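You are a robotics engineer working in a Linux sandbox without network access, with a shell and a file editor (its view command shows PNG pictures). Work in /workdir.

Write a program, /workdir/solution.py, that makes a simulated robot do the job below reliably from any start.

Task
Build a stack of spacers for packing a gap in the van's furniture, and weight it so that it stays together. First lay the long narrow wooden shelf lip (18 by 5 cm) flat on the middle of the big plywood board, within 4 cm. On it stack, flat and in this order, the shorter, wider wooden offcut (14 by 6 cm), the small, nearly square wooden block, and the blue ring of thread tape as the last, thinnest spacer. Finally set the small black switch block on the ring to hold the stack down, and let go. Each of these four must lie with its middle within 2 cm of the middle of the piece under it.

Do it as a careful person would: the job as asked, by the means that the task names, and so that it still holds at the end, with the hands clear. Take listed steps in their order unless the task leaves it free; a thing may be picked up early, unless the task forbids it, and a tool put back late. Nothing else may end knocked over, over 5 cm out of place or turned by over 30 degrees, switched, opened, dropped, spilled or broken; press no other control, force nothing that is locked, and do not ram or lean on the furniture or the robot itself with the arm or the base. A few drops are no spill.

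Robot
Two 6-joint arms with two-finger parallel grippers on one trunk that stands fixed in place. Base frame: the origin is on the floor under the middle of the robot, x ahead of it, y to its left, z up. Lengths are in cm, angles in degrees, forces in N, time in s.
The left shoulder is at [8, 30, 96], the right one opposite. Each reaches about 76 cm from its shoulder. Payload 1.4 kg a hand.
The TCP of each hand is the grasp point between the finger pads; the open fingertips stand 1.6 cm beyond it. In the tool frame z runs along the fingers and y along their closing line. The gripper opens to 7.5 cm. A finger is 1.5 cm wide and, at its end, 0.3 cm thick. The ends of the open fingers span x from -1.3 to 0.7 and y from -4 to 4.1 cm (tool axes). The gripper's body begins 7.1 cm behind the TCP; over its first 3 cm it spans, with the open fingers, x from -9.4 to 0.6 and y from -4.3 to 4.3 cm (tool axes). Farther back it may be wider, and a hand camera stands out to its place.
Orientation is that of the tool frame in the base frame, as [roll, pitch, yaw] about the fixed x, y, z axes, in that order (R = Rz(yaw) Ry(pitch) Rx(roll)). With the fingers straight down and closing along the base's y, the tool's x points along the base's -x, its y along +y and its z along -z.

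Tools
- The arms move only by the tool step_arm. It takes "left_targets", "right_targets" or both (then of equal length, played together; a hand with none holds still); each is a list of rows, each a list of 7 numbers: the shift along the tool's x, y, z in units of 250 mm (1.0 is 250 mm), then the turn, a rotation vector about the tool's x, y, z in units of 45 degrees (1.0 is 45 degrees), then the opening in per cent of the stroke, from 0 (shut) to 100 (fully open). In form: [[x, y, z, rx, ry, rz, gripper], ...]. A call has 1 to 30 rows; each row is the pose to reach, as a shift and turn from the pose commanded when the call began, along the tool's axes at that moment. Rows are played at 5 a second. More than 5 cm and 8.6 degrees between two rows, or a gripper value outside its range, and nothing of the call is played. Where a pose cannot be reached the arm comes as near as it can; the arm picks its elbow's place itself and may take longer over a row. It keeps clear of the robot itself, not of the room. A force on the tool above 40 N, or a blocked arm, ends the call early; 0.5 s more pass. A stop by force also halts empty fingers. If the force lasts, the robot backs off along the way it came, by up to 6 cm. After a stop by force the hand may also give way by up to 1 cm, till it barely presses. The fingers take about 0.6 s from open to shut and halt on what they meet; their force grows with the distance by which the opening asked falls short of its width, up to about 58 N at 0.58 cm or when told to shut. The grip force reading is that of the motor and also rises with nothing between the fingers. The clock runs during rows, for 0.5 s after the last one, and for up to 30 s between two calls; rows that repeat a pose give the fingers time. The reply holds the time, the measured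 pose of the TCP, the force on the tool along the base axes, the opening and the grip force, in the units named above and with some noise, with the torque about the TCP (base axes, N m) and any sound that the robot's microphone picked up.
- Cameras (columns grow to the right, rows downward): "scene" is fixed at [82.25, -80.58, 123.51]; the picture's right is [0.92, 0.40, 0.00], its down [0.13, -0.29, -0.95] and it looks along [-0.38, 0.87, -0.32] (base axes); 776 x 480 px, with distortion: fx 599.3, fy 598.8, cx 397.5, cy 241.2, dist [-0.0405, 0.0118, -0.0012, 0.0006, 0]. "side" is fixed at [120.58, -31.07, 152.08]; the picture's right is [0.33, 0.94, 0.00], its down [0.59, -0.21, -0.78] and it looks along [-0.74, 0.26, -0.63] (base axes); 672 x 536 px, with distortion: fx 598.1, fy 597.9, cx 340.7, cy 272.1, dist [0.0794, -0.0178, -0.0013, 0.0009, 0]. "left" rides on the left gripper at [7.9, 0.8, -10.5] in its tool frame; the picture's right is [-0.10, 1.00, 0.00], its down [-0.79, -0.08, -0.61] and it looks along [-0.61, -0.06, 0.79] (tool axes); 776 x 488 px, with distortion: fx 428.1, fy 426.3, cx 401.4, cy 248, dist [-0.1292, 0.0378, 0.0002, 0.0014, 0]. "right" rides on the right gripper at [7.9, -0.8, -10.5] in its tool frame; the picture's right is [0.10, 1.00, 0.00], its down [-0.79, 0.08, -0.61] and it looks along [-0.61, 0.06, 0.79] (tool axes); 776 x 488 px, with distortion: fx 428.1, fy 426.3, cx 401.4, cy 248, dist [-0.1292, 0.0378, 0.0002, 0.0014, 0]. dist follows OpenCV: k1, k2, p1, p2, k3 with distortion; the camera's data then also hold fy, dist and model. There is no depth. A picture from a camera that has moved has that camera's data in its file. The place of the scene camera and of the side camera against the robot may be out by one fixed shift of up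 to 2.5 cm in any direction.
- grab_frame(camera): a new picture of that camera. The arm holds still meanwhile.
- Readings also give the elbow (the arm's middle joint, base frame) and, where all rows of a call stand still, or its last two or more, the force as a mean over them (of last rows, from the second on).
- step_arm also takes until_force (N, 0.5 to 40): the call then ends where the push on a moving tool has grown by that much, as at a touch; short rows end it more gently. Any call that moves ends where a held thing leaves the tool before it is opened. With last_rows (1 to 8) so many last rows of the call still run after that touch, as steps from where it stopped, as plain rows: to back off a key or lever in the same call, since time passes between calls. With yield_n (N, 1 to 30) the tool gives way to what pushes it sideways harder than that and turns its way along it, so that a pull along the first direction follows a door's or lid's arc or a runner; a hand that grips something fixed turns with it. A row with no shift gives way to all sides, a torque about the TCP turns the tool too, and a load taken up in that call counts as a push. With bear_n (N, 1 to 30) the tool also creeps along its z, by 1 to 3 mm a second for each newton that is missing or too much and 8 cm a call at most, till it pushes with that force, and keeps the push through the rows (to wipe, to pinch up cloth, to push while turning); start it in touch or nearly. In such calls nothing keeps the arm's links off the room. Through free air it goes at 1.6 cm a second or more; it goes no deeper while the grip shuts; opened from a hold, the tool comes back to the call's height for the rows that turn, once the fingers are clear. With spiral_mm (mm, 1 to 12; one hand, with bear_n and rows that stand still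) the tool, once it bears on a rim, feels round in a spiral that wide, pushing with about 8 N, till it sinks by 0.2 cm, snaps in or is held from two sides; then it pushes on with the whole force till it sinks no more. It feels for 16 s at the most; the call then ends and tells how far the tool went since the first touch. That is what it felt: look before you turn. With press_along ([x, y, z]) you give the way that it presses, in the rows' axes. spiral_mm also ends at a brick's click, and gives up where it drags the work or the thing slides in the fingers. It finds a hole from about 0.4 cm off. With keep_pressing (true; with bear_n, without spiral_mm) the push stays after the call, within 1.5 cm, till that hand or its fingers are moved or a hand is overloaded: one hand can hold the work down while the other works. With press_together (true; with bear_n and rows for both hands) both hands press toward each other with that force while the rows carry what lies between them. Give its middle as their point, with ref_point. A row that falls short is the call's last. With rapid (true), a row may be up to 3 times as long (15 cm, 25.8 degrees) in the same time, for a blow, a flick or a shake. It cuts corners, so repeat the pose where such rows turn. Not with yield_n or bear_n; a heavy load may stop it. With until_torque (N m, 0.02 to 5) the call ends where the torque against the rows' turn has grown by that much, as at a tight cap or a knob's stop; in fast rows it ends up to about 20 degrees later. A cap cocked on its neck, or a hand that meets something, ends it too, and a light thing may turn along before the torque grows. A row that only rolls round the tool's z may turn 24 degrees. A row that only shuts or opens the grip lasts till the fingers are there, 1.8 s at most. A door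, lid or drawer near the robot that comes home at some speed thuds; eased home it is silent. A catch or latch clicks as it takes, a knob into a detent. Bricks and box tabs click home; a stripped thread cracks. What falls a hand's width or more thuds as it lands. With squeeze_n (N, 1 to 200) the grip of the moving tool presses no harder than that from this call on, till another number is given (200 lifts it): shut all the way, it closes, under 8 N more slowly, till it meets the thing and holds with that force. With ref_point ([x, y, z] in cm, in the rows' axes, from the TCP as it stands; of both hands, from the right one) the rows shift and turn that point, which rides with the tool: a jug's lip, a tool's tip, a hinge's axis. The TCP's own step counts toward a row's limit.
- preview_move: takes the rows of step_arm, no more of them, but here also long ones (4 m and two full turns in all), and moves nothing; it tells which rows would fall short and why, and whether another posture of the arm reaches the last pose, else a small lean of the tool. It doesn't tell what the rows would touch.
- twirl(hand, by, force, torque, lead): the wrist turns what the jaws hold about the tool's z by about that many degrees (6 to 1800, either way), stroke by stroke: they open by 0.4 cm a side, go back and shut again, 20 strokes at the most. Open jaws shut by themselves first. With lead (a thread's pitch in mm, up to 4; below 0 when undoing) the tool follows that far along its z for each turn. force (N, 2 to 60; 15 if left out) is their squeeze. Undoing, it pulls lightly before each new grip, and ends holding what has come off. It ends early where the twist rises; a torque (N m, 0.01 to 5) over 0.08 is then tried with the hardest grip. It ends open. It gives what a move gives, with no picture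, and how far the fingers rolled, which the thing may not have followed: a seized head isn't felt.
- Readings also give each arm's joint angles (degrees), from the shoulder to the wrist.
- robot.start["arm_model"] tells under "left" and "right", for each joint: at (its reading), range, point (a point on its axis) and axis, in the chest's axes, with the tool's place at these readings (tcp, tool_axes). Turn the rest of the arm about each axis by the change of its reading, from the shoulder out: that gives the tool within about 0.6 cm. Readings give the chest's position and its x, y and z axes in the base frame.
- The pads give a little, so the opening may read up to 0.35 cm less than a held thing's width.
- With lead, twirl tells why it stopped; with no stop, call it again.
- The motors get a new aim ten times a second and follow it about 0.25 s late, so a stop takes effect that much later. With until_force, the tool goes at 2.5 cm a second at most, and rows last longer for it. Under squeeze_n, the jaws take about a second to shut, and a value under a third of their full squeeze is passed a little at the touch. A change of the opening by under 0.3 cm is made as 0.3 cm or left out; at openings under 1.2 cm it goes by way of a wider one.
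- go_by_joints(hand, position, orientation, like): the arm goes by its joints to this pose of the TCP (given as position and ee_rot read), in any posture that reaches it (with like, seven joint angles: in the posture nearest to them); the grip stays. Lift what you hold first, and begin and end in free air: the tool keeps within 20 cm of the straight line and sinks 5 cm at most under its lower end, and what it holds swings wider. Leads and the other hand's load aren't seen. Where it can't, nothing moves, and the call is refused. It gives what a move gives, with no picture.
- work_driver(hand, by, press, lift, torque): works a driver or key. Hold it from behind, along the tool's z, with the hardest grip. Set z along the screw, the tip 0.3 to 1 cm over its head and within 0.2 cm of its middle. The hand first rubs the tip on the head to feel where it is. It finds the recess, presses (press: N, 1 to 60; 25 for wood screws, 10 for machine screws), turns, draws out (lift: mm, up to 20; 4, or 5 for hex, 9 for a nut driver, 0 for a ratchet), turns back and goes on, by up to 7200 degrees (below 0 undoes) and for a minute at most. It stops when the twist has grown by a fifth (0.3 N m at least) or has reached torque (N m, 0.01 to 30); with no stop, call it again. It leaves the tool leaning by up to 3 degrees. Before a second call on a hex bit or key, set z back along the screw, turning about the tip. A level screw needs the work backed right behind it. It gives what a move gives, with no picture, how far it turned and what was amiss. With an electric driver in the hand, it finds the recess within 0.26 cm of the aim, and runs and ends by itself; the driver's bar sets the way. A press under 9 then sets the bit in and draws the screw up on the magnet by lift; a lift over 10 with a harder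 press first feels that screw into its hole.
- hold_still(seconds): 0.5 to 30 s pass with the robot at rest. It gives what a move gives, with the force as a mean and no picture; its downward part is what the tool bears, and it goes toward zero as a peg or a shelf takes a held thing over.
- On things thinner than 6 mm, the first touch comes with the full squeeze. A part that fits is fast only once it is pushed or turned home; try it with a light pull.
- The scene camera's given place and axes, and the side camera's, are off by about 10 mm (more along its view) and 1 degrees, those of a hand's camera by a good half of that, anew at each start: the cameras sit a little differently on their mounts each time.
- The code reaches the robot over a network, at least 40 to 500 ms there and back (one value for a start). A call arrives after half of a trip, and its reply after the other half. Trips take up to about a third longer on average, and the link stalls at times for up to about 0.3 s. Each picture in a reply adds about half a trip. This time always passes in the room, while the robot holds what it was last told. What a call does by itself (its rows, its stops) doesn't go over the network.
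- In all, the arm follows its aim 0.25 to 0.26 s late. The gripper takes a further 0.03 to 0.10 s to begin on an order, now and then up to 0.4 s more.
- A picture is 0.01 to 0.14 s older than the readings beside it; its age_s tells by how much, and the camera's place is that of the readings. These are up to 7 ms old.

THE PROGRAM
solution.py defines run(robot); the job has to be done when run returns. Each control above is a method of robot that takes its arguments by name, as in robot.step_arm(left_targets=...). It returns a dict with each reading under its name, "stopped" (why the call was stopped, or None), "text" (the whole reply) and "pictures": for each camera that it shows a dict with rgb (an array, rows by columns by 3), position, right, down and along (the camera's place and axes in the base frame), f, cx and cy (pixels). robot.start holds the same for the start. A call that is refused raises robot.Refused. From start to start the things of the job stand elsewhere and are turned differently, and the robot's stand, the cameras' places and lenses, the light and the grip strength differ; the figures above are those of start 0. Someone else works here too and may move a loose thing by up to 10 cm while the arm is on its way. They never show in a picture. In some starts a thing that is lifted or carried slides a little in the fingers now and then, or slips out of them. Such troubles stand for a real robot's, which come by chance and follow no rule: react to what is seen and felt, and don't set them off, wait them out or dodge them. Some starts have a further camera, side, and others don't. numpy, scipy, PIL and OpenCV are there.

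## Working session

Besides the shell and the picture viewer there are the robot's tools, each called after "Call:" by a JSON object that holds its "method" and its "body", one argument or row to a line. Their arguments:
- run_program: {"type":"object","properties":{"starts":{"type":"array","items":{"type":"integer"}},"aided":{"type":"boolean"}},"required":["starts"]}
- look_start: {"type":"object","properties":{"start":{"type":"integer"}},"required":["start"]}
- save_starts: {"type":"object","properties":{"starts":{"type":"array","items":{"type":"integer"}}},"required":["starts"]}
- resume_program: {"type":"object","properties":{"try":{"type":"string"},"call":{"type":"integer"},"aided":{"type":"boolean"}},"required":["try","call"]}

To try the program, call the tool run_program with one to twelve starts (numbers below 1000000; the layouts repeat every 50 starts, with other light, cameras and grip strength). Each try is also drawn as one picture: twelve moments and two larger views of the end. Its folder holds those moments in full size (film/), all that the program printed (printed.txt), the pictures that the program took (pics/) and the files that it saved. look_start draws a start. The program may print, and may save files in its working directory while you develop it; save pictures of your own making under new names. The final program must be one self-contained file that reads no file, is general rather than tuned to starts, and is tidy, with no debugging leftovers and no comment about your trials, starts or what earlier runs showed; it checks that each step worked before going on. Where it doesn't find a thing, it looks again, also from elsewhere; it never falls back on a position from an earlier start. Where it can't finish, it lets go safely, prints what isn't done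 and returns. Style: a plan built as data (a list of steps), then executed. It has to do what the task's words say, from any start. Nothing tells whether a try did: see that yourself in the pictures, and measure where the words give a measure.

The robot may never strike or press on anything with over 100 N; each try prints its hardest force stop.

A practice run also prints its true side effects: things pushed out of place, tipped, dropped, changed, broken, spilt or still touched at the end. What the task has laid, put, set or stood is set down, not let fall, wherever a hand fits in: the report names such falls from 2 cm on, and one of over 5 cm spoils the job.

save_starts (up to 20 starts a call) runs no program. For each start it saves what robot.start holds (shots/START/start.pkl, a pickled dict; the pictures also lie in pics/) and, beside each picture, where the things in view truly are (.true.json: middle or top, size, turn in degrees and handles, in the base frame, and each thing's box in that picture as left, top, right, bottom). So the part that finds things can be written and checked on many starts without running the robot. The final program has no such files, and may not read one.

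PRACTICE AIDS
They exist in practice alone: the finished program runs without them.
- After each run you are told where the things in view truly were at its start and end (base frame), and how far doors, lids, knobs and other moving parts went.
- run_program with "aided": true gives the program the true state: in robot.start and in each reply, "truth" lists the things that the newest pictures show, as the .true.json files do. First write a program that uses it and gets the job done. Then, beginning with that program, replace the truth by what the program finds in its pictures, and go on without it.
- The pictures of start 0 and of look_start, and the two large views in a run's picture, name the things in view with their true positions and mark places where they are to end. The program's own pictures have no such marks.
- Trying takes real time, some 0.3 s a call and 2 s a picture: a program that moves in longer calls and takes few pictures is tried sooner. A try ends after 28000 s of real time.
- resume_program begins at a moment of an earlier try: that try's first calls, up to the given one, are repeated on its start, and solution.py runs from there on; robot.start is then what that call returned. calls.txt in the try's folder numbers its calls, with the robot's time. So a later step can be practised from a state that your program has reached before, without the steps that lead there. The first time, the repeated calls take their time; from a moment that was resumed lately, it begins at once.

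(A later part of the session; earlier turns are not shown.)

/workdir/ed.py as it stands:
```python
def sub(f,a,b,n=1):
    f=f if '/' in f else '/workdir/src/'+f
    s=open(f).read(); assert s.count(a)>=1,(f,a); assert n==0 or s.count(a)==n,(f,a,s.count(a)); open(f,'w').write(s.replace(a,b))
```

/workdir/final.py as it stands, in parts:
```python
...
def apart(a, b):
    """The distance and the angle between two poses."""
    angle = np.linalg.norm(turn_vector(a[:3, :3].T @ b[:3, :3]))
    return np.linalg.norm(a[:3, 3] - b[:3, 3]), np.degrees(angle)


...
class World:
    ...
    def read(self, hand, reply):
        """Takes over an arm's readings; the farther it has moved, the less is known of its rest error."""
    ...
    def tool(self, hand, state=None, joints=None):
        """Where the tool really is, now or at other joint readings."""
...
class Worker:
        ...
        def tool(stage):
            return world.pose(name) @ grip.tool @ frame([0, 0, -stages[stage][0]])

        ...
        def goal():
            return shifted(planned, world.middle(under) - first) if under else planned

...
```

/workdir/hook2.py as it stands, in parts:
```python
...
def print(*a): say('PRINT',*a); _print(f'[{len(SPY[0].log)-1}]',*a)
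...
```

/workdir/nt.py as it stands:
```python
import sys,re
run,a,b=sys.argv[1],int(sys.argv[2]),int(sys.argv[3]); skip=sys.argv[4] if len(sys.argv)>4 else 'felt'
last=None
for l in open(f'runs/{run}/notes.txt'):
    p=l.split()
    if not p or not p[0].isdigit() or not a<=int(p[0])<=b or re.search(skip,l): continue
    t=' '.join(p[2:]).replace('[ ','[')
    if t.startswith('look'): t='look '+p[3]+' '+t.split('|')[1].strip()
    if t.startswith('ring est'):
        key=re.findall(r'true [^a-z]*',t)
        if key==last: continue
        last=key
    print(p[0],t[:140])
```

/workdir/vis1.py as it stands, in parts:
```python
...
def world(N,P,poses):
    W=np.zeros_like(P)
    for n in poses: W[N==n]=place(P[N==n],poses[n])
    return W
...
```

```bash
cd /workdir; sed -n 1230,1841p final.py
```

```text
def awkwardness(world, name, pose, under):
    """The cost of a piece that overhangs what is under it, or that crowds the things on the bench."""
    rim, cost = apply(pose, SHAPES[name].rim), 0.0
    if under:
        points = apply(inverse(world.pose(under)), rim) * [1, 1, 0] + 0.5 * UP
        cost += 1.5 * (SHAPES[under].body.distance(points) > 0.6).mean()
    elif rim[:, 0].min() < world.bench_edge + 2:
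        return np.inf
    for other in set(world.anchor) - {name, under, "board" if under else None}:
        if not world.holder[other] and world.pose(other)[2, 3] < BENCH_Z + 1:
            points = apply(inverse(world.pose(other)), rim) * [1, 1, 0] + 0.5 * UP
            cost += 0.8 * max(0, 2.5 - SHAPES[other].body.distance(points).min())
    return cost


def best_goal(world, name, hand, tool, spots, limit=np.inf):
    """For a piece that is held with the tool so: the cheapest pose on one of the spots, and its cost."""
    room, best = Room(world, hand, without=name, opening=FULL_OPENING), (None, limit)
    least_room, margin = (-0.4, 1) if world.holder[name] else (LEAST_ROOM, 4)
    for spot, slant in product(spots, SLANTS):
        yaw = room.outward(spot.point) + slant - bearing(tool[:, 2] - tool[:, 0])
        if spot.cost + (slant / 75) ** 2 >= best[1] or spot.yaw is not None and abs(wrap(yaw - spot.yaw, 180)) > 6:
            continue
        goal = flat(*spot.point, yaw)
        cost = spot.cost + awkwardness(world, name, goal, spot.under)
        if cost >= best[1] or room.of_hand(goal @ tool) < least_room \
                or room.of_thing(name, shifted(goal, (1 + 1.5 * spot.rise) * UP)) < 0.7:
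            continue
        joints = room.posture(shifted(goal @ tool, (HOVER + spot.rise) * UP), margin)
        if joints is not None:
            cost += strain(joints) + room.tightness(goal @ tool) + 10 * max(0, 0.1 - room.of_hand(goal @ tool))
            best = (goal, cost) if cost < best[1] else best
    return best


def best_grip(world, name, spots, failed=()):
    """The cheapest grip with which a thing can be both taken and laid on one of the spots, and its cost."""
    pose, best = world.pose(name), (None, np.inf)
    rooms = {hand: Room(world, hand, opening=FULL_OPENING) for hand in HANDS}
    for grip in grips(world, name, pose):
        if grip.cost >= best[1]:
            break
        room, tool = rooms[grip.hand], pose @ grip.tool
        if min(room.of_hand(tool @ frame([0, 0, -back])) for back in (0, 1.5, 3, 5)) < LEAST_ROOM:
            continue
        joints = room.posture(tool)
        if joints is not None and room.posture(tool @ frame([0, 0, -APPROACH]), margin=5) is not None:
            cost = grip.cost + strain(joints) + room.tightness(tool)
            cost += sum(other.hand == grip.hand and apart(other.tool, grip.tool)[1] < 7 for other in failed)
            goal, more = best_goal(world, name, grip.hand, grip.tool, spots, best[1] - cost)
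            if goal is not None:
                best = grip, cost + more
    return best


def in_middle(world, under, slack):
    """The middle of a thing's top; where that is at the end of the arms' reach, a point up to slack nearer."""
    middle = world.middle(under)
    nearer = np.clip(world.reach_to(middle) - EASY_REACH, 0, slack)
    return [Spot(middle - way * ahead(bearing(middle)), under, way - nearer) for way in sorted({nearer, slack})]


# A nut stands out of the block, all but as wide as the ring's hole, so that even a centred ring hardly balances
# on it. Set a little aside, the ring leans a known way, and the switch block's weight then holds it flat.
RING_ASIDE, RING_LEAN, RING_RISE = np.array([0, 0.6, 0]), 18, 0.7


def ring_aside(world):
    return (world.pose("ring")[:3, 3] - world.middle("block")) * [1, 1, 0]


def rock_ring(world, headroom=RING_RISE):
    """Expects the ring on the nut to lean as far as the room over it allows."""
    aside, lean = ring_aside(world), np.radians(RING_LEAN) * np.clip(headroom / RING_RISE, 0, 1)
    hinge = frame(world.middle("block") + aside / 2, turn(lean * ahead(bearing(aside) + 90)))
    world.put("ring", hinge @ frame(aside / 2), ROCKED)


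def on_nut(world, under):
    point, hand = world.middle(under) + RING_ASIDE, world.holder["ring"]
    if hand:      # the hand's camera sees a held ring a little too near
        point -= 0.2 * ahead(bearing(point - world.kinematics[hand].points[0]))
    return [Spot(point, under)]


def against_lean(world, under):
    """On the ring, over that side of the nut which bears it."""
    aside = ring_aside(world)
    back = np.clip(1.18 - np.linalg.norm(aside), 0.1, 0.55) * ahead(bearing(aside))
    return [Spot(world.middle("block") - back + SHAPES[under].top * UP, "block", rise=RING_RISE)]


def spots_on_bench(world, name):
    """Places along the bench's front, where a piece is easy to take again."""
    x, y = world.bench_edge + 3 + SHAPES[name].span(ahead(0)) / 2, world.pose(name)[1, 3]
    return [Spot(np.array([x, across, BENCH_Z]), None, (abs(across - y) + abs(across)) / 30)
            for across in range(-32, 33, 4)]


def stopovers(world, name, spots):
    """The places on the bench from which a piece can be taken anew and laid on one of the spots."""
    saved, found = world.save(), []
    for spot, yaw in product(spots_on_bench(world, name)[2:-2:2], range(0, SHAPES[name].period or 1, 30)):
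        world.put(name, flat(*spot.point, yaw), LAID)
        if awkwardness(world, name, world.pose(name), None) < 2:
            cost = spot.cost + best_grip(world, name, spots)[1]
            found += [replace(spot, cost=cost, yaw=yaw if SHAPES[name].period else None)] * bool(cost < np.inf)
    world.restore(saved)
    return sorted(found, key=lambda spot: spot.cost)


def pulls(world, name):
    """Ways to hook a side of a thing and draw it in: the hook's place, and the thing's poses on the way."""
    shape, pose = SHAPES[name], world.pose(name)
    for direction, travel in product((0, 90, 180, 270), (4, 6, 8)):
        out, along = ahead(direction), ahead(direction + 90)
        depth, length = shape.span(out), shape.span(along)
        for lever in (0, length / 2 - 2, 2 - length / 2) if length > 10 else (0,):
            # Pushed off its middle, a sliding thing turns about a point on the other side.
            pivot = -(length ** 2 + depth ** 2) / 12 / (lever or 1e-3)
            angle = np.degrees(travel / (lever - pivot))
            swings = [frame(pivot * along) @ flat(0, 0, 0, share * angle) @ frame(-pivot * along)
                      for share in np.linspace(0, 1, 5)]
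            yield out * depth / 2 + lever * along, out, [pose @ swing for swing in swings]


def hook_path(room, hook, out, poses, tilt):
    """The poses of the shut fingers that come down behind the hook's place and follow it, or None."""
    heading, (sine, cosine) = room.outward(apply(poses[0], hook)), ahead(tilt)[[1, 0]]
    if (poses[0][:3, :3] @ out) @ ahead(heading) < 0.6:
        return None
    behind = 1.3 * np.tan(np.radians(tilt + 8)) - 1.6 * sine + 0.5 * cosine
    offset = UP * (0.6 + 0.5 * sine + 1.6 * cosine) + behind * ahead(heading)
    path = [tool_frame(apply(pose, hook) + offset, heading, tilt) for pose in poses]
    path = [shifted(path[0], 1.3 * ahead(heading) + height * UP) for height in (4, 0)] + path
    return path if all(room.of_hand(tool) > LEAST_ROOM and room.posture(tool) is not None for tool in path) else None


def best_pull(world, name, spots):
    """The hand and the path that best draw a thing to where it can be taken, or None."""
    saved, best = world.save(), (None, np.inf)
    for hand, (hook, out, poses) in product(HANDS, list(pulls(world, name))):
        room = Room(world, hand, opening=0, without=name)
        rooms = [room.of_thing(name, shifted(pose, UP)) for pose in poses]
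        if min(rooms) < min(0.9, rooms[0]):
            continue
        paths = filter(None, (hook_path(room, hook, out, poses, tilt) for tilt in HOOK_TILTS))
        path = min(paths, key=lambda path: max(0, EASY_BEND - room.posture(path[0])[ELBOW]), default=None)
        if path and poses[-1][0, 3] > world.bench_edge + 6:
            world.put(name, poses[-1], LAID)
            cost = min(best_grip(world, name, spots)[1], np.linalg.norm(poses[-1][:3, 3] - room.shoulder))
            cost += apart(path[2], path[-1])[0] / 8 + strain(room.posture(path[0]))
            world.restore(saved)
            best = ((hand, path), cost) if cost < best[1] else best
    return best[0]


# ---------------------------------------------------------------- the work

# Joint readings from which a hand's camera sees the bench from above.
LOOKOUTS = ([55, 7, 58, 84, 130, -112], [5, -5, 67, 83, 106, -112], [22, 21, 39, 83, 63, 107],
            [-16, -5, 78, 70, 55, 97], [34, 20, 45, 72, 100, -108])
SHOULDER, WRIST = [1], [3, 4]      # the joints that make the last, fine moves
ROUGHLY = 1.0                      # how exactly a thing is set down on the bench
CUBE = np.array(list(product((-0.8, 0.8), repeat=3)))


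def home(hand):
    return tool_frame([37, 36 * SIDE[hand], 105], 0, 15)


class Eyes:
    """Keeps the world up to date by the hands' cameras."""

    def __init__(self, robot, world):
        self.robot, self.world = robot, world
        self.seated, self.edges = set(), []
        self.doubted = set()      # things that a picture did not show where they were last seen
        self.alarms = []          # each such thing and its place
        self.leniency = 0.0       # how much poorer a find may be, once a whole search has failed

    def knows(self, *names):
        return all(name in self.world.anchor and name not in self.doubted for name in names)

    def alarms_over(self, name):
        """How often a thing has been doubted at the place where it is thought to lie."""
        places = [pose for other, pose in self.alarms if other == name and name in self.world.anchor]
        return sum(apart(pose, self.world.pose(name))[0] < 1.5 for pose in places)

    def need(self, *names):
        for name in names:
            if not self.knows(name):
                raise Trouble(f"the {SHAPES[name].title} is no longer where it was")

    def _picture(self, hand):
        """A new picture, with the robot's own parts left out."""
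        world, other = self.world, OTHER[hand]
        picture = Picture(self.robot.grab_frame(camera=hand)["pictures"][hand])
        if hand not in self.seated and world.opening[hand] > FULL_OPENING - 0.2:
            saved = world.save()
            if world.observe(picture, hand, ["fingers"], trust=3)["fingers"].share > 0.9:
                self.seated.add(hand)
            else:
                world.restore(saved)
        picture.hide_fingers(world.seat(hand), world.opening[hand], 6 if hand in self.seated else 12)
        to_camera = inverse(world.camera(hand))
        for side, blade in product((1, -1), (FINGER_BULK[:, 2] > -2, FINGER_BULK[:, 2] < -1.5)):
            points = finger_points(FINGER_BULK[blade], world.opening[other], side)
            picture.hide(apply(to_camera @ world.tool(other), points))
        for *middle, radius in world.bulk(other)[1:]:
            picture.hide(apply(to_camera, middle) + radius * CUBE)
        return picture

    def look(self, hand, watch=(), seek=False):
        """Fits the world to a new picture. The watched things may have moved; lost ones are sought if asked."""
        world, picture = self.world, self._picture(hand)
        load = world.held_by(hand)
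        if load:
            world.loosen(load, CREPT)
            self._refit(picture, hand, load, [SAGGED, PIVOTED, SLID])
        lying = [name for name in world.anchor if not world.holder[name]]
        lying.sort(key=lambda name: -world.pose(name)[2, 3])
        saved, firm = world.save(), [name for name in lying if name not in watch and self.knows(name)]
        poor = [name for name, fit in world.observe(picture, hand, firm).items() if fit.due > 6 and fit.share < 0.6]
        if poor:
            world.restore(saved)
            world.observe(picture, hand, [name for name in firm if name not in poor])
        for name in lying:
            if name not in firm or name in poor:
                self._check(picture, hand, name, strictly=name in watch or seek)
                if seek and name in self.doubted:
                    self._seek(picture, hand, name)
        if seek:
            self.edges += filter(None, [bench_edge(picture, world.camera(hand))])
            world.bench_edge = np.median(self.edges) if self.edges else world.bench_edge
            for name in SHAPES:
                if name not in world.anchor or self.alarms_over(name) > 1 and world.uppermost(name) == name:
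                    self._seek(picture, hand, name)

    def _check(self, picture, hand, name, strictly):
        """Follows a thing that lies about where it lay, or else comes to doubt it."""
        world, saved = self.world, self.world.save()
        may_tip = world.pose(name)[2, 3] > BENCH_Z + 0.2 and (SHAPES[name].body.tone != "wood" or name in self.doubted)
        turns = (-60, -30, 30, 60, 90) if name == "switch" and strictly else ()     # from afar its turn is hard to tell
        fit = self._refit(picture, hand, name, [NUDGED, TIPPED] if may_tip else [NUDGED], turns)
        there = fit.stark > (0.5 - 0.15 * self.alarms_over(name)) * fit.due
        if there and fit.convinces(name):
            self.doubted.discard(name)
        elif name in self.doubted or not (there if strictly else fit.share > 0.8):
            world.restore(saved)
            if strictly and fit.due > 6 and world.uppermost(name) == name and name not in self.doubted:
                self.doubted.add(name)
                self.alarms.append((name, world.pose(name)))

    def _refit(self, picture, hand, name, doubts, turns=()):
        """Fits a thing as it was known, and as if it had moved in ever less likely ways. Gives the best fit."""
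        world, saved = self.world, self.world.save()
        first = world.observe(picture, hand, [name])[name]
        best = first.due - first.met, first, world.save()
        for rank, (doubt, yaw) in enumerate([*product(doubts, [0]), *product([NUDGED], turns)]):
            handicap = (1 + 0.05 * first.due) * (1 + 0.4 * min(rank, 2))
            if first.due >= 6 and best[0] > handicap:
                world.restore(saved)
                if yaw:
                    world.put(name, world.pose(name) @ flat(0, 0, 0, yaw), LAID)
                world.loosen(name, doubt)
                fit = world.observe(picture, hand, [name])[name]
                missed = handicap + (fit.due + max(fit.due, first.due)) / 2 - fit.met
                if missed < best[0] and (world.holder[name] or fit.share > (0.85 if yaw else 0.72)):
                    best = missed, fit, world.save()
        world.restore(best[2] if best[1].share > 0.55 else saved)
        return best[1]

    def _seek(self, picture, hand, name):
        """Looks for a thing on the bench and on the other things."""
< truncated lines 277-287 >
...s, lays and draws things in, and checks each of these as it goes."""

    def __init__(self, robot):
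        self.world = World(robot.start)
        self.eyes = Eyes(robot, self.world)
        self.arms = {hand: Arm(robot, self.world, hand) for hand in HANDS}
        self.width = {}
        self.tried = {name: [] for name in SHAPES}

    # ---- moving

    def start(self):
        """Brings both hands up from in front of the bench, and looks round."""
        for hand, arm in self.arms.items():
            arm.glide(shifted(self.world.tool(hand), 9 * UP), 3)
            arm.follow([arm.reach(home(hand))], 4)
            self.eyes.look(hand)
        self.survey([], least=2)

    def survey(self, names, least=0):
        """Looks from above, from one place after another, till these things are known."""
        lookouts = [(np.array(joints, float), hand) for joints, hand in product(LOOKOUTS, HANDS)]
        for count, (joints, hand) in enumerate(lookouts):
            trusted = count >= 4 or all(self.eyes.alarms_over(name) < 2 for name in names)
            if count >= least and trusted and self.eyes.knows(*names):
                break
            if not self.world.held_by(hand):
                self.park(OTHER[hand])
                if Room(self.world, hand).of_arms(joints) > 4:
                    self.go(hand, joints)
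                    self.eyes.look(hand, seek=True)
        missing = [SHAPES[name].title for name in names if not self.eyes.knows(name)]
        self.eyes.leniency = 0.1 if missing else 0.0
        if missing:
            raise Trouble("I can't find the " + " or the ".join(missing))

    def park(self, hand):
        """Takes an empty hand out of the way."""
        if not self.world.held_by(hand) and apart(self.world.tool(hand), home(hand))[0] > 5:
            self.go(hand, Room(self.world, hand).posture(home(hand)))

    def go(self, hand, joints, lift=0.0):
        if joints is None:
            raise Trouble(f"the {hand} arm can't reach there")
        room = Room(self.world, hand)
        path = room.route(joints, lift)
        if path is None:
            self.back_off(hand)
            path = room.route(joints, lift) or room.route(joints, lift, TRAVEL_ROOM / 2)
        if path is None:
            raise Trouble(f"the {hand} arm has no free way")
        for waypoint in path:
            self.arms[hand].follow([waypoint], 2.0 if self.world.held_by(hand) else 3.5)
            self.check_hold(hand)

    def back_off(self, hand):
        self.arms[hand].glide(Room(self.world, hand).way_out())

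    def check_hold(self, hand):
        load = self.world.held_by(hand)
        if load and self.world.opening[hand] < self.width[hand] - 0.8:
            self.world.forget(load)
            raise Trouble(f"the {SHAPES[load].title} has slipped out of the fingers")

    def recover(self):
        """After a trouble: learns what the hands still hold, and takes them clear."""
        for hand, arm in self.arms.items():
            with reported():
                if self.world.held_by(hand):
                    arm.set_jaws(0, SHAPES[self.world.held_by(hand)].squeeze)
                    self.check_hold(hand)
            with reported():
                if Room(self.world, hand).at(self.world.tool(hand)) < TRAVEL_ROOM:
                    self.back_off(hand)
                if not self.world.held_by(hand) and arm.grip < 100:
                    arm.set_jaws(FULL_OPENING)

    def finish(self):
        """Sets down whatever is still held, and takes both hands clear."""
        for hand, arm in self.arms.items():
            load = self.world.held_by(hand)
            with reported():
                if load:
                    self.lay(load, spots_on_bench(self.world, load), ROUGHLY)
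            with reported():
                if self.world.held_by(hand):
                    drop = Room(self.world, hand).at(self.world.tool(hand))
                    arm.glide(shifted(self.world.tool(hand), -drop * UP), 0.5)
                    self.release(hand, self.world.pose(load))
        for hand in HANDS:
            with reported():
                self.park(hand)

    # ---- handling

    def _line_up(self, name, grip):
        """Brings the open fingers round a thing in stages, with a look at each."""
        world, hand, title = self.world, grip.hand, SHAPES[name].title
        planned, play = world.pose(name), (FULL_OPENING - SHAPES[name].span(grip.tool[:, 1])) / 2
        stages = [(APPROACH, [2, 2, 2]), (3.2, [0.35, min(0.35, play / 2), 0.35]), (0, [0.25, 0.3, 0.25])]

        def tool(stage):
            return world.pose(name) @ grip.tool @ frame([0, 0, -stages[stage][0]])

        self.park(OTHER[hand])
        self.go(hand, Room(world, hand).posture(tool(0), margin=1))
        stage, bumps = 0, 0
        for count in range(14):
            self.eyes.look(hand, watch=[name])
            self.eyes.need(name)
            if np.greater(apart(planned, world.pose(name)), (2, 12)).any():
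                raise Trouble(f"the {title} has been moved")
            error, (back, allowed) = inverse(tool(stage)) @ world.tool(hand), stages[stage]
            if (abs(error[:3, 3]) < allowed).all() and apart(error, np.eye(4))[1] < 2.5 + back:
                if not back:
                    return
                stage += 1
            if self.arms[hand].settle(tool(stage), within=0.12, tries=2 + count // 5) > 1:
                stage, bumps = max(stage - 1, 0), bumps + 1      # a finger has come down on something
                if bumps == 3:
                    break
                self.arms[hand].glide(shifted(tool(stage), 0.5 * UP))
                self.arms[hand].settle(tool(stage), within=0.12, tries=2)
        self.eyes.doubted.add(name)
        raise Trouble(f"the fingers don't get round the {title}")

    def take(self, name, grip):
        world, hand, arm, shape = self.world, grip.hand, self.arms[grip.hand], SHAPES[name]
        width = shape.span(grip.tool[:, 1])
        self.tried[name].append(grip)
        self._line_up(name, grip)
        arm.set_jaws(0, squeeze=10)
        self.width[hand] = arm.set_jaws(0, shape.squeeze)
        if not width - 0.5 < self.width[hand] < width + 0.25:
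            arm.set_jaws(FULL_OPENING)
            self.eyes.doubted.add(name)
            raise Trouble(f"the fingers missed the {shape.title}")
        # The pads have lined the thing up across the jaws; along them it lies as it did.
        miss = inverse(world.tool(hand)) @ world.pose(name) @ grip.tool
        miss = nudge(np.r_[miss[:3, 3], turn_vector(miss[:3, :3])] * [1, 0, 1, 0, 1, 0])
        world.put(name, world.tool(hand) @ miss @ inverse(grip.tool), GRIPPED, holder=hand)
        arm.glide(shifted(world.tool(hand), 1.5 * UP - 0.3 * ahead(bearing(world.tool(hand)[:, 2]))))
        self.back_off(hand)
        self.check_hold(hand)
        self.eyes.look(hand)

    def lay(self, name, spots, aim):
        """Sets the held piece down on the best of the spots, no more than aim off. Gives whether one is in reach."""
        world, hand = self.world, self.world.holder[name]
        planned = best_goal(world, name, hand, inverse(world.local(name)), spots)[0]
        if planned is None:
            return False
        under, rise = spots[0].under, spots[0].rise
        support, first = ([under, "ring"] if rise else [under], world.middle(under)) if under else ([], None)

        def goal():
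            return shifted(planned, world.middle(under) - first) if under else planned

        def tool(height):
            return shifted(goal(), (rise + height) * UP) @ inverse(world.local(name))

        def look():
            self.check_hold(hand)
            if rise:
                rock_ring(world, world.pose(name)[2, 3] - goal()[2, 3])
            self.eyes.look(hand, watch=support)
            self.eyes.need(*support)
            if apart(goal(), planned)[0] > 2:
                raise Trouble(f"the place for the {SHAPES[name].title} has been moved")

        self.park(OTHER[hand])
        self.go(hand, Room(world, hand).posture(tool(HOVER), margin=0.5), lift=2.5)
        for height in (HOVER, 0.7):
            for count in range(4):
                if height < HOVER or count:
                    self.arms[hand].settle(tool(height), within=0.15, tries=2)
                look()
                if apart(world.tool(hand), tool(height))[0] < 0.45 * height and lean_of(world.pose(name)) < 1 + height:
                    break
            if apart(world.tool(hand), tool(height))[0] > 1:
                raise Trouble(f"the {SHAPES[name].title} doesn't come over its place")
        self._ease_down(name, goal, look, aim, rise)
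        self.release(hand, flat(*world.pose(name)[:2, 3], goal()[2, 3], yaw_of(world.pose(name))))
        if (name, under) == ("ring", "block"):
            rock_ring(world)
        self.eyes.look(hand, watch=[*support, name])
        return True

    def _ease_down(self, name, goal, look, aim, rise):
        """Centres the held piece by the wrist and lowers it by the shoulder, till a look finds it in place."""
        world, arm, seen = self.world, self.arms[self.world.holder[name]], True
        for patience in np.linspace(0, 1, 50):      # the longer it takes, the less is asked
            pose = world.pose(name)
            off = pose[:3, 3] - goal()[:3, 3]
            gap = off[2] - 0.6 * (pose[2, 3] - apply(pose, SHAPES[name].rim)[:, 2].min())
            free = gap - rise
            centred = np.linalg.norm(off[:2]) < aim * (1 + patience) * (1 if free > 0.15 else 1.4)
            level, down = lean_of(pose) < 2 + 3 * patience, gap < 0.08 + 0.5 * patience
            if centred and level and not seen and (down or free > 0.3):
                look()
                seen = True
                continue
            if centred and level and down:
                return
            if not level or not centred and np.linalg.norm(off[:2]) > 0.4:
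                arm.glide(shifted(goal(), (rise + 0.5) * UP) @ inverse(world.local(name)))
            elif centred:
                arm.trim(pose[:3, 3], -(gap + 0.05) * UP, SHOULDER, [2])
            elif free < 0.15:
                arm.trim(pose[:3, 3], (0.4 - free) * UP, SHOULDER, [2])
            else:
                arm.trim(pose[:3, 3], -off, WRIST, [0, 1])
            seen = False
            self.check_hold(arm.hand)
        raise Trouble(f"the {SHAPES[name].title} doesn't come to its place")

    def release(self, hand, pose):
        """Lets go of a piece that then lies in about this pose, and takes the hand off it."""
        name, arm = self.world.held_by(hand), self.arms[hand]
        self.world.put(name, pose, LAID)
        arm.set_jaws(self.width[hand] + 0.6)
        arm.set_jaws(FULL_OPENING)
        self.back_off(hand)

    def pull(self, name, hand, path):
        world, arm, planned = self.world, self.arms[hand], self.world.pose(name)
        self.park(OTHER[hand])
        self.go(hand, Room(world, hand).posture(shifted(path[0], 2.5 * UP - 7 * ahead(bearing(path[0][:, 2])))))
        self.eyes.look(hand, watch=[name])
        self.eyes.need(name)
        if np.greater(apart(planned, world.pose(name)), (0.8, 5)).any():
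            raise Trouble(f"the {SHAPES[name].title} has been moved")
        arm.set_jaws(0, squeeze=10)
        arm.glide(path[0], 2)
        arm.settle(path[0], within=0.3)
        arm.settle(path[1], within=0.25)
        world.forget(name)
        arm.follow([arm.reach(tool) for tool in path[2:]], 0.6)
        arm.glide(shifted(path[-1], 3.5 * UP + ahead(bearing(path[-1][:, 2]))))
        arm.set_jaws(FULL_OPENING)


# ---------------------------------------------------------------- the plan

FLAT = 6


@dataclass
class Step:
    piece: str
    under: str
    spots: object        # gives the places for the piece
    within: float        # how far its middle may lie from that of the thing under it
    aim: float           # how exactly it is set down
    lean: float = FLAT   # how far it may lean until the stack is weighted


PLAN = [
    Step("lip", "board", partial(in_middle, slack=2.2), within=3.4, aim=0.3),
    Step("offcut", "lip", partial(in_middle, slack=0.6), within=1.7, aim=0.25),
    Step("block", "offcut", partial(in_middle, slack=0.6), within=1.7, aim=0.25),
    Step("ring", "block", on_nut, within=1.4, aim=0.17, lean=25),
    Step("switch", "ring", against_lean, within=1.8, aim=0.25),
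]
MOST_ROUNDS, MOST_REPEATS = 60, 6


def is_done(eyes, step):
    world = eyes.world
    if not eyes.knows(step.piece, step.under) or world.holder[step.piece] or world.holder[step.under]:
        return False
    off = world.pose(step.piece)[:3, 3] - world.middle(step.under)
    return np.linalg.norm(off[:2]) < step.within and abs(off[2]) < 0.4 \
        and lean_of(world.pose(step.piece)) < step.lean and lean_of(world.pose(step.under)) < FLAT


def destinations(world, name, step):
    """Where a thing may go, the best first: to its place in the step if it has one, on its way there, or aside."""
    if step:
        spots = step.spots(world, step.under)
        yield spots, step.aim
        yield stopovers(world, name, spots), ROUGHLY
    yield spots_on_bench(world, name), ROUGHLY


def advance(worker, step):
    """Does the next thing that this step needs."""
    world, pair = worker.world, (step.piece, step.under)
    load = next(filter(None, map(world.held_by, HANDS)), None)
    if not worker.eyes.knows(*pair):
        return worker.survey(pair)
    in_the_way = [name for name in map(world.uppermost, pair) if name not in pair]
    name = load or next(iter(in_the_way), step.piece)
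    if not worker.eyes.knows(name):
        return worker.survey([name])
    for spots, aim in destinations(world, name, None if in_the_way or name != step.piece else step):
        if load:
            if worker.lay(name, spots, aim):
                return None
        elif grip := best_grip(world, name, spots, worker.tried[name])[0]:
            return worker.take(name, grip)
        elif pull := spots and world.pose(name)[2, 3] < BENCH_Z + 0.3 and best_pull(world, name, spots):
            return worker.pull(name, *pull)
    if not load:
        world.forget(name)
    raise Trouble(f"the {SHAPES[name].title} can't be brought to any place")


def run(robot):
    worker, troubles = Worker(robot), []
    with reported():
        worker.start()
    for _ in range(MOST_ROUNDS):
        step = next((step for step in PLAN if not is_done(worker.eyes, step)), None)
        if step is None or troubles and troubles.count(troubles[-1]) >= MOST_REPEATS:
            break
        try:
            advance(worker, step)
        except Trouble as trouble:
            print("Trouble:", trouble)
            troubles.append(str(trouble))
            worker.recover()
    worker.finish()
    for step in PLAN:
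        if not is_done(worker.eyes, replace(step, lean=FLAT)):
            print(f"Not done: the {SHAPES[step.piece].title} on the {SHAPES[step.under].title}")
```

```bash
cd /workdir; python3 nt.py 030_start68 150 180 2>&1 | cut -c1-200 | tail -50; echo ------; python3 nt.py 030_start70 60 80 2>&1 | cut -c1-200 | tail -40
```

```text
153 look r rin=16/16 blo=30/33 N31/33
153 ring est [0.1 0.78] 18 true [0.2 0.8] 18
153 GRIP switch right at [47.92 11.98 90. ] yaw 90 hd -0 tilt 52 short 0.7 edge 41.1
156 look r swi=14/14
156 lineup 7.5 [-0.12 0.27 -0.11] 0.6
159 look r swi=16/18
159 lineup 3.2 [-0.14 0.08 -0.09] 0.3
161 look r swi=19/22 N22/22
161 lineup 0 [0.08 -0.03 -0.06] 4.1
162 look r swi=22/22
162 lineup 0 [0.08 -0.04 -0.05] 4.9
163 look r swi=22/22
163 lineup 0 [0.07 -0.04 -0.04] 5.4
164 look r swi=22/22
164 lineup 0 [0.06 -0.04 -0.04] 5.6
165 look r swi=22/22
165 lineup 0 [0.06 -0.05 -0.03] 5.8
166 look r swi=22/22
166 lineup 0 [0.06 -0.05 -0.03] 5.9
167 look r swi=22/22
167 lineup 0 [0.06 -0.05 -0.03] 6.0
168 look r swi=22/22
168 lineup 0 [0.05 -0.05 -0.03] 6.1
169 look r swi=22/22
169 lineup 0 [0.05 -0.05 -0.02] 6.2
170 look r swi=22/22
170 lineup 0 [0.05 -0.05 -0.02] 6.3
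171 look r swi=22/22
171 lineup 0 [0.05 -0.05 -0.02] 6.4
172 look r swi=22/22
172 lineup 0 [0.04 -0.05 -0.01] 6.4
172 PRINT Trouble: the fingers don't get round the switch block
180 look l swi=5/8 N8/8
180 GRIP switch left at [47.93 12. 90. ] yaw 91 hd 1 tilt 58 short 0.8 edge 41.4
------
62 look l lip=48/48 rin=2/11 N12/12 boa=28/30
62 seen lip [-0.4 0.15 1.62] lean 0.5 true [63.7 -1. ] 93.3 tilt 0
65 look l lip=43/48 G48/48 blo=13/26 N22/26 boa=33/34
65 seen lip [-0.25 0.01 0.05] lean 0.1 true [63.8 -1.2] 91.8 tilt 0
68 look l lip=44/48 G46/48 boa=34/34
68 seen lip [-0.39 0.04 -0.04] lean 0.5 true [63.7 -1.2] 91.8 tilt 0
71 look l lip=45/48 boa=33/33
71 seen lip [-0.53 0.17 -0.07] lean 0.5 true [63.5 -1. ] 91.8 tilt 0
74 look l lip=44/48 G47/48 boa=18/33 N33/34 blo=10/26 N23/26 rin=10/17 N21/21
74 seen lip [-0.79 0.35 0. ] lean 0.5 true [63.4 -1. ] 91.8 tilt 0
74 PRINT Trouble: the shelf lip doesn't come over its place
80 look l lip=34/48 G40/47 P47/47 boa=17/36 N31/32
80 seen lip [-0.32 -0.15 1.79] lean 6.9 true [58.8 23.7] 90.7 tilt 7
```

```bash
cd /workdir; cat nt.py; cat mv.py | head -30; cat d6.py; ls runs/030_start70
```

```text
import sys,re
run,a,b=sys.argv[1],int(sys.argv[2]),int(sys.argv[3]); skip=sys.argv[4] if len(sys.argv)>4 else 'felt'
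last=None
for l in open(f'runs/{run}/notes.txt'):
    p=l.split()
    if not p or not p[0].isdigit() or not a<=int(p[0])<=b or re.search(skip,l): continue
    t=' '.join(p[2:]).replace('[ ','[')
    if t.startswith('look'): t='look '+p[3]+' '+t.split('|')[1].strip()
    if t.startswith('ring est'):
        key=re.findall(r'true [^a-z]*',t)
        if key==last: continue
        last=key
    print(p[0],t[:140])
import cv2,numpy as np,sys
ims=[]
sc=float(sys.argv[1]); crop=eval(sys.argv[2])
for a in sys.argv[3:]:
    r,cs=a.split(':')
    for c in cs.split(','):
        im=cv2.imread(f'runs/{r}/looks/{int(c):03d}.jpg')
        if crop: im=im[crop[1]:crop[3],crop[0]:crop[2]].copy(); cv2.putText(im,c,(3,14),0,.5,(0,255,255),1)
        ims.append(cv2.resize(im,None,fx=sc,fy=sc,interpolation=cv2.INTER_CUBIC))
n=2 if ims[0].shape[1]>450 else 3
while len(ims)%n: ims.append(np.zeros_like(ims[0]))
cv2.imwrite('v/a.png',np.vstack([np.hstack(ims[i:i+n]) for i in range(0,len(ims),n)]))
import sys,rp
from rp import *
R=Run(sys.argv[1]); n=sys.argv[2]; h=sys.argv[3]
for i in range(int(sys.argv[4]),int(sys.argv[5])):
    w=R.w; b=pickle.loads(R.L[i+1]['before']); w.restore(b['saved']); w.joints,w.loads,w.opening,w.given_seat=b['joints'],b['loads'],b['opening'],b['given_seat']
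    t=w.tool(h); rel=inverse(t)@w.pose(n)
    cmd=b['arms'][h]['aim']
    print(i,R.L[i]['call'][:4],'tool',t[:3,3].round(2),'thing in tool',rel[:3,3].round(2),'aim-j',(cmd-w.joints[h]).round(1),'F',R.L[i].get(h+'_ft_force'),R.truth(i).get(n,{}).get('centre',''))
calls.txt
film
film.png
log.pkl
looks
notes.txt
pics
printed.txt
solution.py
```

```bash
cd /workdir; python3 nt.py 030_start70 30 130 'xxx' 2>&1 | cut -c1-200 | tail -70; OMP_NUM_THREADS=1 python3 d6.py 030_start70 lip left 58 80 2>&1 | cut -c1-220
```

```text
31 look l 
34 look l lip=59/62
45 look l 
45 GRIP lip left at [61.16 28.15 90. ] yaw 122 hd -58 tilt 46 short 2.7 edge 47.1
48 look l lip=35/36
48 lineup 7.5 [0.1 -0.17 0.26] 1.0
51 look l lip=42/43
51 lineup 3.2 [0.11 0.18 0.06] 0.3
53 look l lip=47/47
53 lineup 0 [0.04 -0.03 -0.1 ] 0.6
55 gripped lip 4.94 of 4.97
58 look l lip=27/37 G48/48
62 look l lip=48/48 rin=2/11 N12/12 boa=28/30
62 seen lip [-0.4 0.15 1.62] lean 0.5 true [63.7 -1. ] 93.3 tilt 0
65 look l lip=43/48 G48/48 blo=13/26 N22/26 boa=33/34
65 seen lip [-0.25 0.01 0.05] lean 0.1 true [63.8 -1.2] 91.8 tilt 0
68 look l lip=44/48 G46/48 boa=34/34
68 seen lip [-0.39 0.04 -0.04] lean 0.5 true [63.7 -1.2] 91.8 tilt 0
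71 look l lip=45/48 boa=33/33
71 seen lip [-0.53 0.17 -0.07] lean 0.5 true [63.5 -1. ] 91.8 tilt 0
74 look l lip=44/48 G47/48 boa=18/33 N33/34 blo=10/26 N23/26 rin=10/17 N21/21
74 seen lip [-0.79 0.35 0. ] lean 0.5 true [63.4 -1. ] 91.8 tilt 0
74 PRINT Trouble: the shelf lip doesn't come over its place
80 look l lip=34/48 G40/47 P47/47 boa=17/36 N31/32
80 seen lip [-0.32 -0.15 1.79] lean 6.9 true [58.8 23.7] 90.7 tilt 7
81 look l lip=47/47
81 seen lip [-0.32 -0.15 1.79] lean 6.9 true [58.8 23.7] 90.7 tilt 7
82 look l lip=47/47
82 seen lip [-0.32 -0.15 1.79] lean 6.9 true [58.8 23.7] 90.7 tilt 7
83 look l lip=47/47
83 seen lip [-0.32 -0.15 1.79] lean 6.9 true [58.8 23.7] 90.7 tilt 7
86 look l lip=46/47
86 seen lip [0.06 0.13 0.52] lean 0.3 true [59.1 24. ] 90.5 tilt 0
86 felt lip [0.06 0.13 0.52] lean 0.3
87 felt lip [0.22 0.01 0.2 ] lean 0.3
88 felt lip [0.25 0.03 0.09] lean 0.3
89 look l lip=46/47
89 seen lip [0.29 0.06 0.12] lean 0.3 true [59.3 24. ] 90.1 tilt 0
89 felt lip [0.29 0.06 0.12] lean 0.3
89 RELEASE lip left
93 look l lip=29/30
93 GRIP lip left at [59.38 24.07 90. ] yaw -174 hd 6 tilt 39 short 7.0 edge 47.1
96 look l lip=30/30
96 lineup 7.5 [-0.43 -0.22 -0.37] 1.1
99 look l lip=32/33
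99 lineup 3.2 [-0.57 -0.12 -0.16] 1.0
102 look l lip=32/33
102 lineup 3.2 [-0.28 -0.08 0.1 ] 0.8
105 look l lip=36/37
105 lineup 0 [-0.36 -0.25 -0.15] 0.8
108 look l lip=35/36
108 lineup 0 [-0.1 -0.02 -0.04] 0.3
110 gripped lip 4.94 of 4.97
113 look l lip=22/25 G22/25
117 look l lip=21/25 G23/25 P23/25 boa=31/40 N43/43
117 seen lip [-0.35 0.83 1.79] lean 1.2 true [63.8 -0.7] 93.4 tilt 1
120 look l lip=25/25 boa=38/40
120 seen lip [0.19 0.04 0.96] lean 0.2 true [64.3 -1.5] 92.6 tilt 0
120 felt lip [0.19 0.04 0.96] lean 0.2
121 felt lip [0.32 0.09 -0.07] lean 0.4
122 look l lip=25/25 boa=38/40
122 seen lip [0.32 0.03 0.05] lean 0.3 true [64.4 -1.5] 91.8 tilt 0
122 felt lip [0.32 0.03 0.05] lean 0.3
122 RELEASE lip left
126 look l lip=27/33 N27/33 rin=15/28 N28/29 boa=26/38 N34/34
126 GRIP offcut right at [60.36 -28.41 90. ] yaw -0 hd -0 tilt 49 short 4.1 edge 47.1
58 grab tool [57.36 33.63 94.86] thing in tool [0.06 0.02 4.29] aim-j [-0.2 -1.2 -1.2  0.1 -1.1 -0.2] F None [58.7, 30.7, 92.6]
59 step tool [55.31 33.55 98.68] thing in tool [0.06 0.02 4.29] aim-j [-0.  -1.6 -0.2 -0.7 -1.   0.1] F [7.7, 2.2, -0.9] [56.7, 30.7, 96.4]
60 step tool [59.97  1.68 98.28] thing in tool [0.06 0.02 4.29] aim-j [ 0.3  0.2 -0.4 -1.5  0.3  0.6] F [-11.6, 7.0, -6.5] [61.8, -0.1, 96.0]
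61 step tool [62.02  0.62 96.63] thing in tool [0.06 0.02 4.29] aim-j [ 0.2  0.4 -0.9 -0.5 -0.1  0.3] F [-10.9, 4.9, -5.0] [63.7, -1.0, 94.3]
62 grab tool [61.75  0.64 96.46] thing in tool [0.05 0.02 4.29] aim-j [ 0.2  0.4 -0.9 -0.5 -0.1  0.3] F None [63.7, -1.0, 94.3]
63 step tool [62.04  0.58 94.88] thing in tool [0.05 0.02 4.29] aim-j [-0.  -0.3  1.  -1.4 -0.3  0.1] F [2.7, -2.1, 2.1] [63.8, -1.2, 92.8]
64 step tool [62.    0.51 95.06] thing in tool [0.05 0.02 4.29] aim-j [ 0.2 -1.7  0.9 -1.3  0.2 -0.1] F [13.2, -6.6, 1.1] [63.8, -1.2, 92.8]
65 grab tool [61.9   0.51 94.86] thing in tool [-0.02  0.03  4.28] aim-j [ 0.2 -1.7  0.9 -1.3  0.2 -0.1] F None [63.8, -1.2, 92.8]
66 step tool [61.99  0.58 95.26] thing in tool [-0.02  0.03  4.28] aim-j [-0.1  0.2 -0.7 -0.7 -0.5 -0.3] F [-13.5, 6.7, -5.6] [63.7, -1.2, 93.2]
67 step tool [62.05  0.57 94.94] thing in tool [-0.02  0.03  4.28] aim-j [-0.1 -1.8  0.7 -1.3 -0.4 -0.2] F [-1.1, 0.0, -2.9] [63.7, -1.2, 92.8]
68 grab tool [61.82  0.51 94.82] thing in tool [-0.02  0.03  4.29] aim-j [-0.1 -1.8  0.7 -1.3 -0.4 -0.2] F None [63.7, -1.2, 92.8]
69 step tool [62.09  0.53 95.38] thing in tool [-0.02  0.03  4.29] aim-j [-0.1  0.4 -1.  -0.6 -0.3 -0.3] F [-14.6, 5.8, -5.8] [63.6, -1.2, 93.3]
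70 step tool [61.91  0.58 95.04] thing in tool [-0.02  0.03  4.29] aim-j [-0.2 -1.5  0.1 -1.5 -0.1 -0.3] F [7.9, -4.3, 1.4] [63.5, -1.0, 92.8]
71 grab tool [61.7   0.61 94.82] thing in tool [-0.05  0.03  4.29] aim-j [-0.2 -1.5  0.1 -1.5 -0.1 -0.3] F None [63.5, -1.0, 92.8]
72 step tool [62.2   0.44 95.77] thing in tool [-0.05  0.03  4.29] aim-j [-0.1  0.7 -1.1 -0.4 -0.5 -0.1] F [-11.9, 5.4, -4.3] [63.3, -0.9, 93.6]
73 step tool [62.14  0.36 95.13] thing in tool [-0.05  0.03  4.29] aim-j [-0.2 -2.1  1.1 -1.7 -0.5  0.2] F [14.0, -6.6, 3.2] [63.4, -1.0, 92.8]
74 grab tool [62.12  0.39 94.89] thing in tool [-0.07  0.03  4.29] aim-j [-0.2 -2.1  1.1 -1.7 -0.5  0.2] F None [63.4, -1.0, 92.8]
75 step tool [62.11  0.38 94.9 ] thing in tool [-0.07  0.03  4.29] aim-j [-0.2 -2.1  1.1 -1.7 -0.5  0.2] F [13.4, -7.3, 2.7] [63.4, -1.0, 92.8]
76 step tool [59.6   2.48 97.71] thing in tool [-0.07  0.03  4.29] aim-j [-0.2 -1.9  0.3 -1.1 -0.6 -0.2] F [9.0, -4.8, 1.7] [61.4, 0.6, 95.6]
77 step tool [57.52  3.51 99.48] thing in tool [-0.07  0.03  4.29] aim-j [-0.  -1.9  0.8 -1.7 -0.2 -0.2] F [6.8, -2.9, 2.5] [59.3, 1.6, 97.2]
78 step tool [55.88 23.73 99.69] thing in tool [-0.07  0.03  4.29] aim-j [-0.2 -1.3 -0.2 -1.2  0.2  0.4] F [5.8, -1.5, 0.4] [58.6, 23.7, 97.3]
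79 step tool [56.1  23.76 95.03] thing in tool [-0.07  0.03  4.29] aim-j [-0.2 -0.2  0.7 -1.9  0.3  0.3] F [0.9, -0.5, 1.2] [58.8, 23.7, 92.7]
```

```bash
cd /workdir; python3 nt.py 030_start70 225 262 2>&1 | cut -c1-200 | tail -50; cat runs/030_start70/printed.txt | tail
```

```text
227 look r blo=33/35 off=40/48 N40/49 boa=8/15 N11/16
227 seen block [0.22 -0.08 0.17] lean 0.3 true [64.7 -1.2] 95.6 tilt 0
227 RELEASE block right
231 look r blo=27/47 N24/46 off=7/7 boa=10/18 N16/18 DOUBT ['block']
236 look l blo=21/21 rin=4/8 N7/8 swi=2/7 N7/7
236 GRIP ring left at [53.21 -0.09 90.01] yaw -0 hd -32 tilt 58 short 0.8 edge 47.1
239 look l blo=3/9 N4/10 rin=11/21 N21/21
239 lineup 7.5 [-0.48 0.22 0.25] 0.4
242 look l blo=1/7 N7/8 rin=24/24
242 lineup 3.2 [-0.33 0.1 -0.1 ] 0.2
245 look l rin=9/20 N9/20 boa=7/20 N6/19 DOUBT ['ring']
245 PRINT Trouble: the tape ring is no longer where it was
249 look l blo=11/22 N22/22 rin=4/8 N7/8
249 GRIP ring left at [53.2 -0.09 90.01] yaw -0 hd -20 tilt 55 short 0.7 edge 47.1
252 look l rin=12/21 N21/21 swi=9/20 N16/18
252 lineup 7.5 [-0.15 0.11 0.2 ] 0.1
255 look l blo=6/12 N12/13 rin=19/25 N23/25
255 lineup 3.2 [-0.2 -0.14 0.2 ] 0.1
257 look l rin=18/28 N26/29
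257 lineup 0 [-0.27 -0.17 0.32] 0.3
260 look l rin=18/20 N18/20
260 lineup 0 [0.16 -0.06 0.24] 0.2
262 gripped ring 5.32 of 5.40
[74] Trouble: the shelf lip doesn't come over its place
[245] Trouble: the tape ring is no longer where it was
```

```bash
cd /workdir; grep -n "def settle" -A8 src/*.py | head -20; grep -n "too near" src/*.py; python3 -m pyflakes final.py 2>&1 | head; python3 -m pylint --version 2>&1 | head -1; sed -n 890,935p final.py; sed -n 1504,1520p final.py
```

```text
src/f_arm.py:89:    def settle(self, goal, within=0.1, tries=4):
src/f_arm.py-90-        """Corrects till the tool is that near to the goal. Gives what is left, in cm."""
src/f_arm.py-91-        for _ in range(tries):
src/f_arm.py-92-            if apart(self.world.tool(self.hand), goal)[0] < within:
src/f_arm.py-93-                break
src/f_arm.py-94-            self.glide(goal)
src/f_arm.py-95-        return apart(self.world.tool(self.hand), goal)[0]
src/f_arm.py-96-
src/f_arm.py-97-    def trim(self, point, by, joints, axes):
src/h_plan.py:137:    if hand:      # the hand's camera sees a held ring a little too near
python3.13: No module named pyflakes
python3.13: No module named pylint
            square = cv2.transform(across * across, np.ones((1, 3), np.float32))
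            edge = cv2.GaussianBlur(cv2.dilate(square / (square + 30), np.ones((2, 2))), (0, 0), 0.8)
            self.edges[heading] = np.pad((edge - 0.7 * cv2.blur(edge, (17, 17))) * self.clear, 70)
        return self.edges[heading]

    def outline_score(self, outline):
        total, count = np.zeros(self.seen.shape, np.float32), 0
        for a, b in zip(outline, np.roll(outline, -1, axis=0)):
            pieces = max(np.linalg.norm(b - a) / 2.2, 1e-3)
            edge = self.edge(np.degrees(np.arctan2(*(b - a)[::-1])))
            for share in (np.arange(np.ceil(pieces)) + 0.5) / np.ceil(pieces):
                x, y = 70 + np.rint((a + share * (b - a)) / CELL).astype(int)
                total += edge[x:x + len(MAP_X), y:y + len(MAP_Y)] * (pieces / np.ceil(pieces))
            count += pieces
        return total / count

    def _mean(self, image, mask):
        mask = mask.astype(np.float32) / mask.sum()
        share = cv2.filter2D(self.clear, -1, mask)
        return np.where(share > 0.4, cv2.filter2D(image * self.clear, -1, mask) / (share + 1e-6), np.nan)

    def colour_score(self, outline, tone):
        """How well the colours inside the outline and round it suit a thing of this tone; 0 if they don't."""
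        size = int(np.linalg.norm(outline, axis=1).max() / CELL) + 12
        inside = np.zeros((2 * size + 1,) * 2, np.uint8)
        cv2.fillPoly(inside, [np.rint(outline[:, ::-1] / CELL + size).astype(np.int32)], 1)
        around = cv2.dilate(inside, np.ones((19, 19))) - cv2.dilate(inside, np.ones((9, 9)))
        filled = self._mean(self.kinds[tone], inside)
        if tone == "wood":
            redder = self._mean(self.redness, inside) - self._mean(self.redness, around)
            return np.where(filled > 0.65, (redder / 0.02).clip(0.01, 1), 0)
        bare = self._mean(self.kinds["wood"], around)
        return np.where((filled > 0.55) & (bare > 0.6), filled + bare - 1, 0)

    def places(self, shape, free):
        """The best places for a thing among the free cells, each as score, x, y and yaw."""
        best, yaws = np.full(self.seen.shape, -1.0), np.zeros(self.seen.shape)
        for yaw in range(0, shape.period or 1, 5):
            outline = shape.body.outline @ flat(0, 0, 0, yaw)[:2, :2].T
            if yaw % 15 == 0:
                colour = self.colour_score(outline, shape.body.tone)
            score = np.where(free & (colour > 0), self.outline_score(outline) + 0.25 * colour, -1)
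            best, yaws = np.maximum(best, score), np.where(score > best, yaw, yaws)
        peaks = np.argwhere((best > 0.35) & (best == cv2.dilate(best, np.ones((9, 9)))))
        return sorted(((best[i, j], MAP_X[i], MAP_Y[j], yaws[i, j]) for i, j in peaks), reverse=True)[:4]

    def _seek(self, picture, hand, name):
        """Looks for a thing on the bench and on the other things."""
        world, saved = self.world, self.world.save()
        world.forget(name)
        levels = [None, *(other for other in world.anchor if self.knows(other) and not world.holder[other])]
        if any(find(world, hand, picture, name, under, self.doubted, self.leniency) for under in levels):
            self.doubted.discard(name)
        else:
            world.restore(saved)


class Worker:
    """Takes, lays and draws things in, and checks each of these as it goes."""

    def __init__(self, robot):
        self.world = World(robot.start)
        self.eyes = Eyes(robot, self.world)
```

```bash
cd /workdir; python3 - <<'P'
from ed import sub
sub('f_arm.py','''            if apart(self.world.tool(self.hand), goal)[0] < within:
                break
''','''            if np.less(apart(self.world.tool(self.hand), goal), (within, 2)).all():
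                break
''')
sub('f_arm.py','"""Corrects till the tool is that near to the goal. Gives what is left, in cm."""','"""Corrects till the tool is that near to the goal, and turned like it. Gives what is left, in cm."""')
sub('h_plan.py',"      # the hand's camera sees a held ring a little too near","      # allows for the camera's depth error at the ring's rounded rim")
P
./final.sh; cat > unused.py <<'P'
import ast,sys
src=open('final.py').read(); t=ast.parse(src)
names=[n.id for n in ast.walk(t) if isinstance(n,ast.Name) and isinstance(n.ctx,ast.Load)]
attrs=[n.attr for n in ast.walk(t) if isinstance(n,ast.Attribute) and isinstance(n.ctx,ast.Load)]
used=set(names)|set(attrs)
for n in ast.walk(t):
    if isinstance(n,(ast.FunctionDef,ast.ClassDef)) and n.name not in used and not n.name.startswith('__'): print('unused def',n.name)
    if isinstance(n,ast.FunctionDef):
        st={x.id for x in ast.walk(n) if isinstance(x,ast.Name) and isinstance(x.ctx,ast.Store)}|{a.arg for a in n.args.args}
        ld={x.id for x in ast.walk(n) if isinstance(x,ast.Name) and isinstance(x.ctx,ast.Load)}
        for u in st-ld-{'_','self'}: print('unused local',n.name,u)
    if isinstance(n,ast.Attribute) and isinstance(n.ctx,ast.Store) and n.attr not in used: print('unused attr',n.attr)
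for n in t.body:
    if isinstance(n,ast.Assign):
        for x in ast.walk(n):
            if isinstance(x,ast.Name) and isinstance(x.ctx,ast.Store) and x.id not in used: print('unused global',x.id)
    if isinstance(n,(ast.Import,ast.ImportFrom)):
        for a in n.names:
            if (a.asname or a.name) not in used: print('unused import',a.name)
import builtins
defined={n.id for n in ast.walk(t) if isinstance(n,ast.Name) and isinstance(n.ctx,ast.Store)}|{n.name for n in ast.walk(t) if isinstance(n,(ast.FunctionDef,ast.ClassDef))}|{a.arg for n in ast.walk(t) if isinstance(n,ast.arguments) for a in n.args}|{(a.asname or a.name) for n in ast.walk(t) if isinstance(n,(ast.Import,ast.ImportFrom)) for a in n.names}|{n.name for n in ast.walk(t) if isinstance(n,ast.ExceptHandler)}
print('undefined',set(names)-defined-set(dir(builtins)))
P
python3 unused.py; grep -n "open(\|pickle\|truth\|note(\|DEBUG" final.py
```

```text
unused local find score
unused def run
undefined {'options'}
691:    def _in_the_open(self, frames, points, names, rim=-0.02):
721:        kept &= self._in_the_open(frames, middles, self.anchor, rims)
813:        points = points[self._in_the_open(frames, points, set(self.anchor) - {name})]
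```

```bash
cd /workdir; grep -n "score, x, y, yaw in" -A6 src/*.py | cut -c1-170; grep -n "def settle" -A5 src/f_arm.py; grep -n "depth error" src/h_plan.py
```

```text
src/e_finding.py:101:    for score, x, y, yaw in Map(picture, world.camera(hand), z + shape.body.high).places(shape, free):
src/e_finding.py-102-        world.put(name, flat(x, y, z, yaw), ANYWHERE)
src/e_finding.py-103-        fit = world.observe(picture, hand, [name], within=3.5)[name]
src/e_finding.py-104-        if DEBUG: print("   ", name, round(score, 2), round(x, 1), round(y, 1), yaw, fit)
src/e_finding.py-105-        if fit.convinces(name, leniency) and fit.met > best[0]:
src/e_finding.py-106-            best = fit.met, world.save()
src/e_finding.py-107-        world.restore(saved)
89:    def settle(self, goal, within=0.1, tries=4):
90-        """Corrects till the tool is that near to the goal, and turned like it. Gives what is left, in cm."""
91-        for _ in range(tries):
92-            if np.less(apart(self.world.tool(self.hand), goal), (within, 2)).all():
93-                break
94-            self.glide(goal)
137:    if hand:      # allows for the camera's depth error at the ring's rounded rim
```

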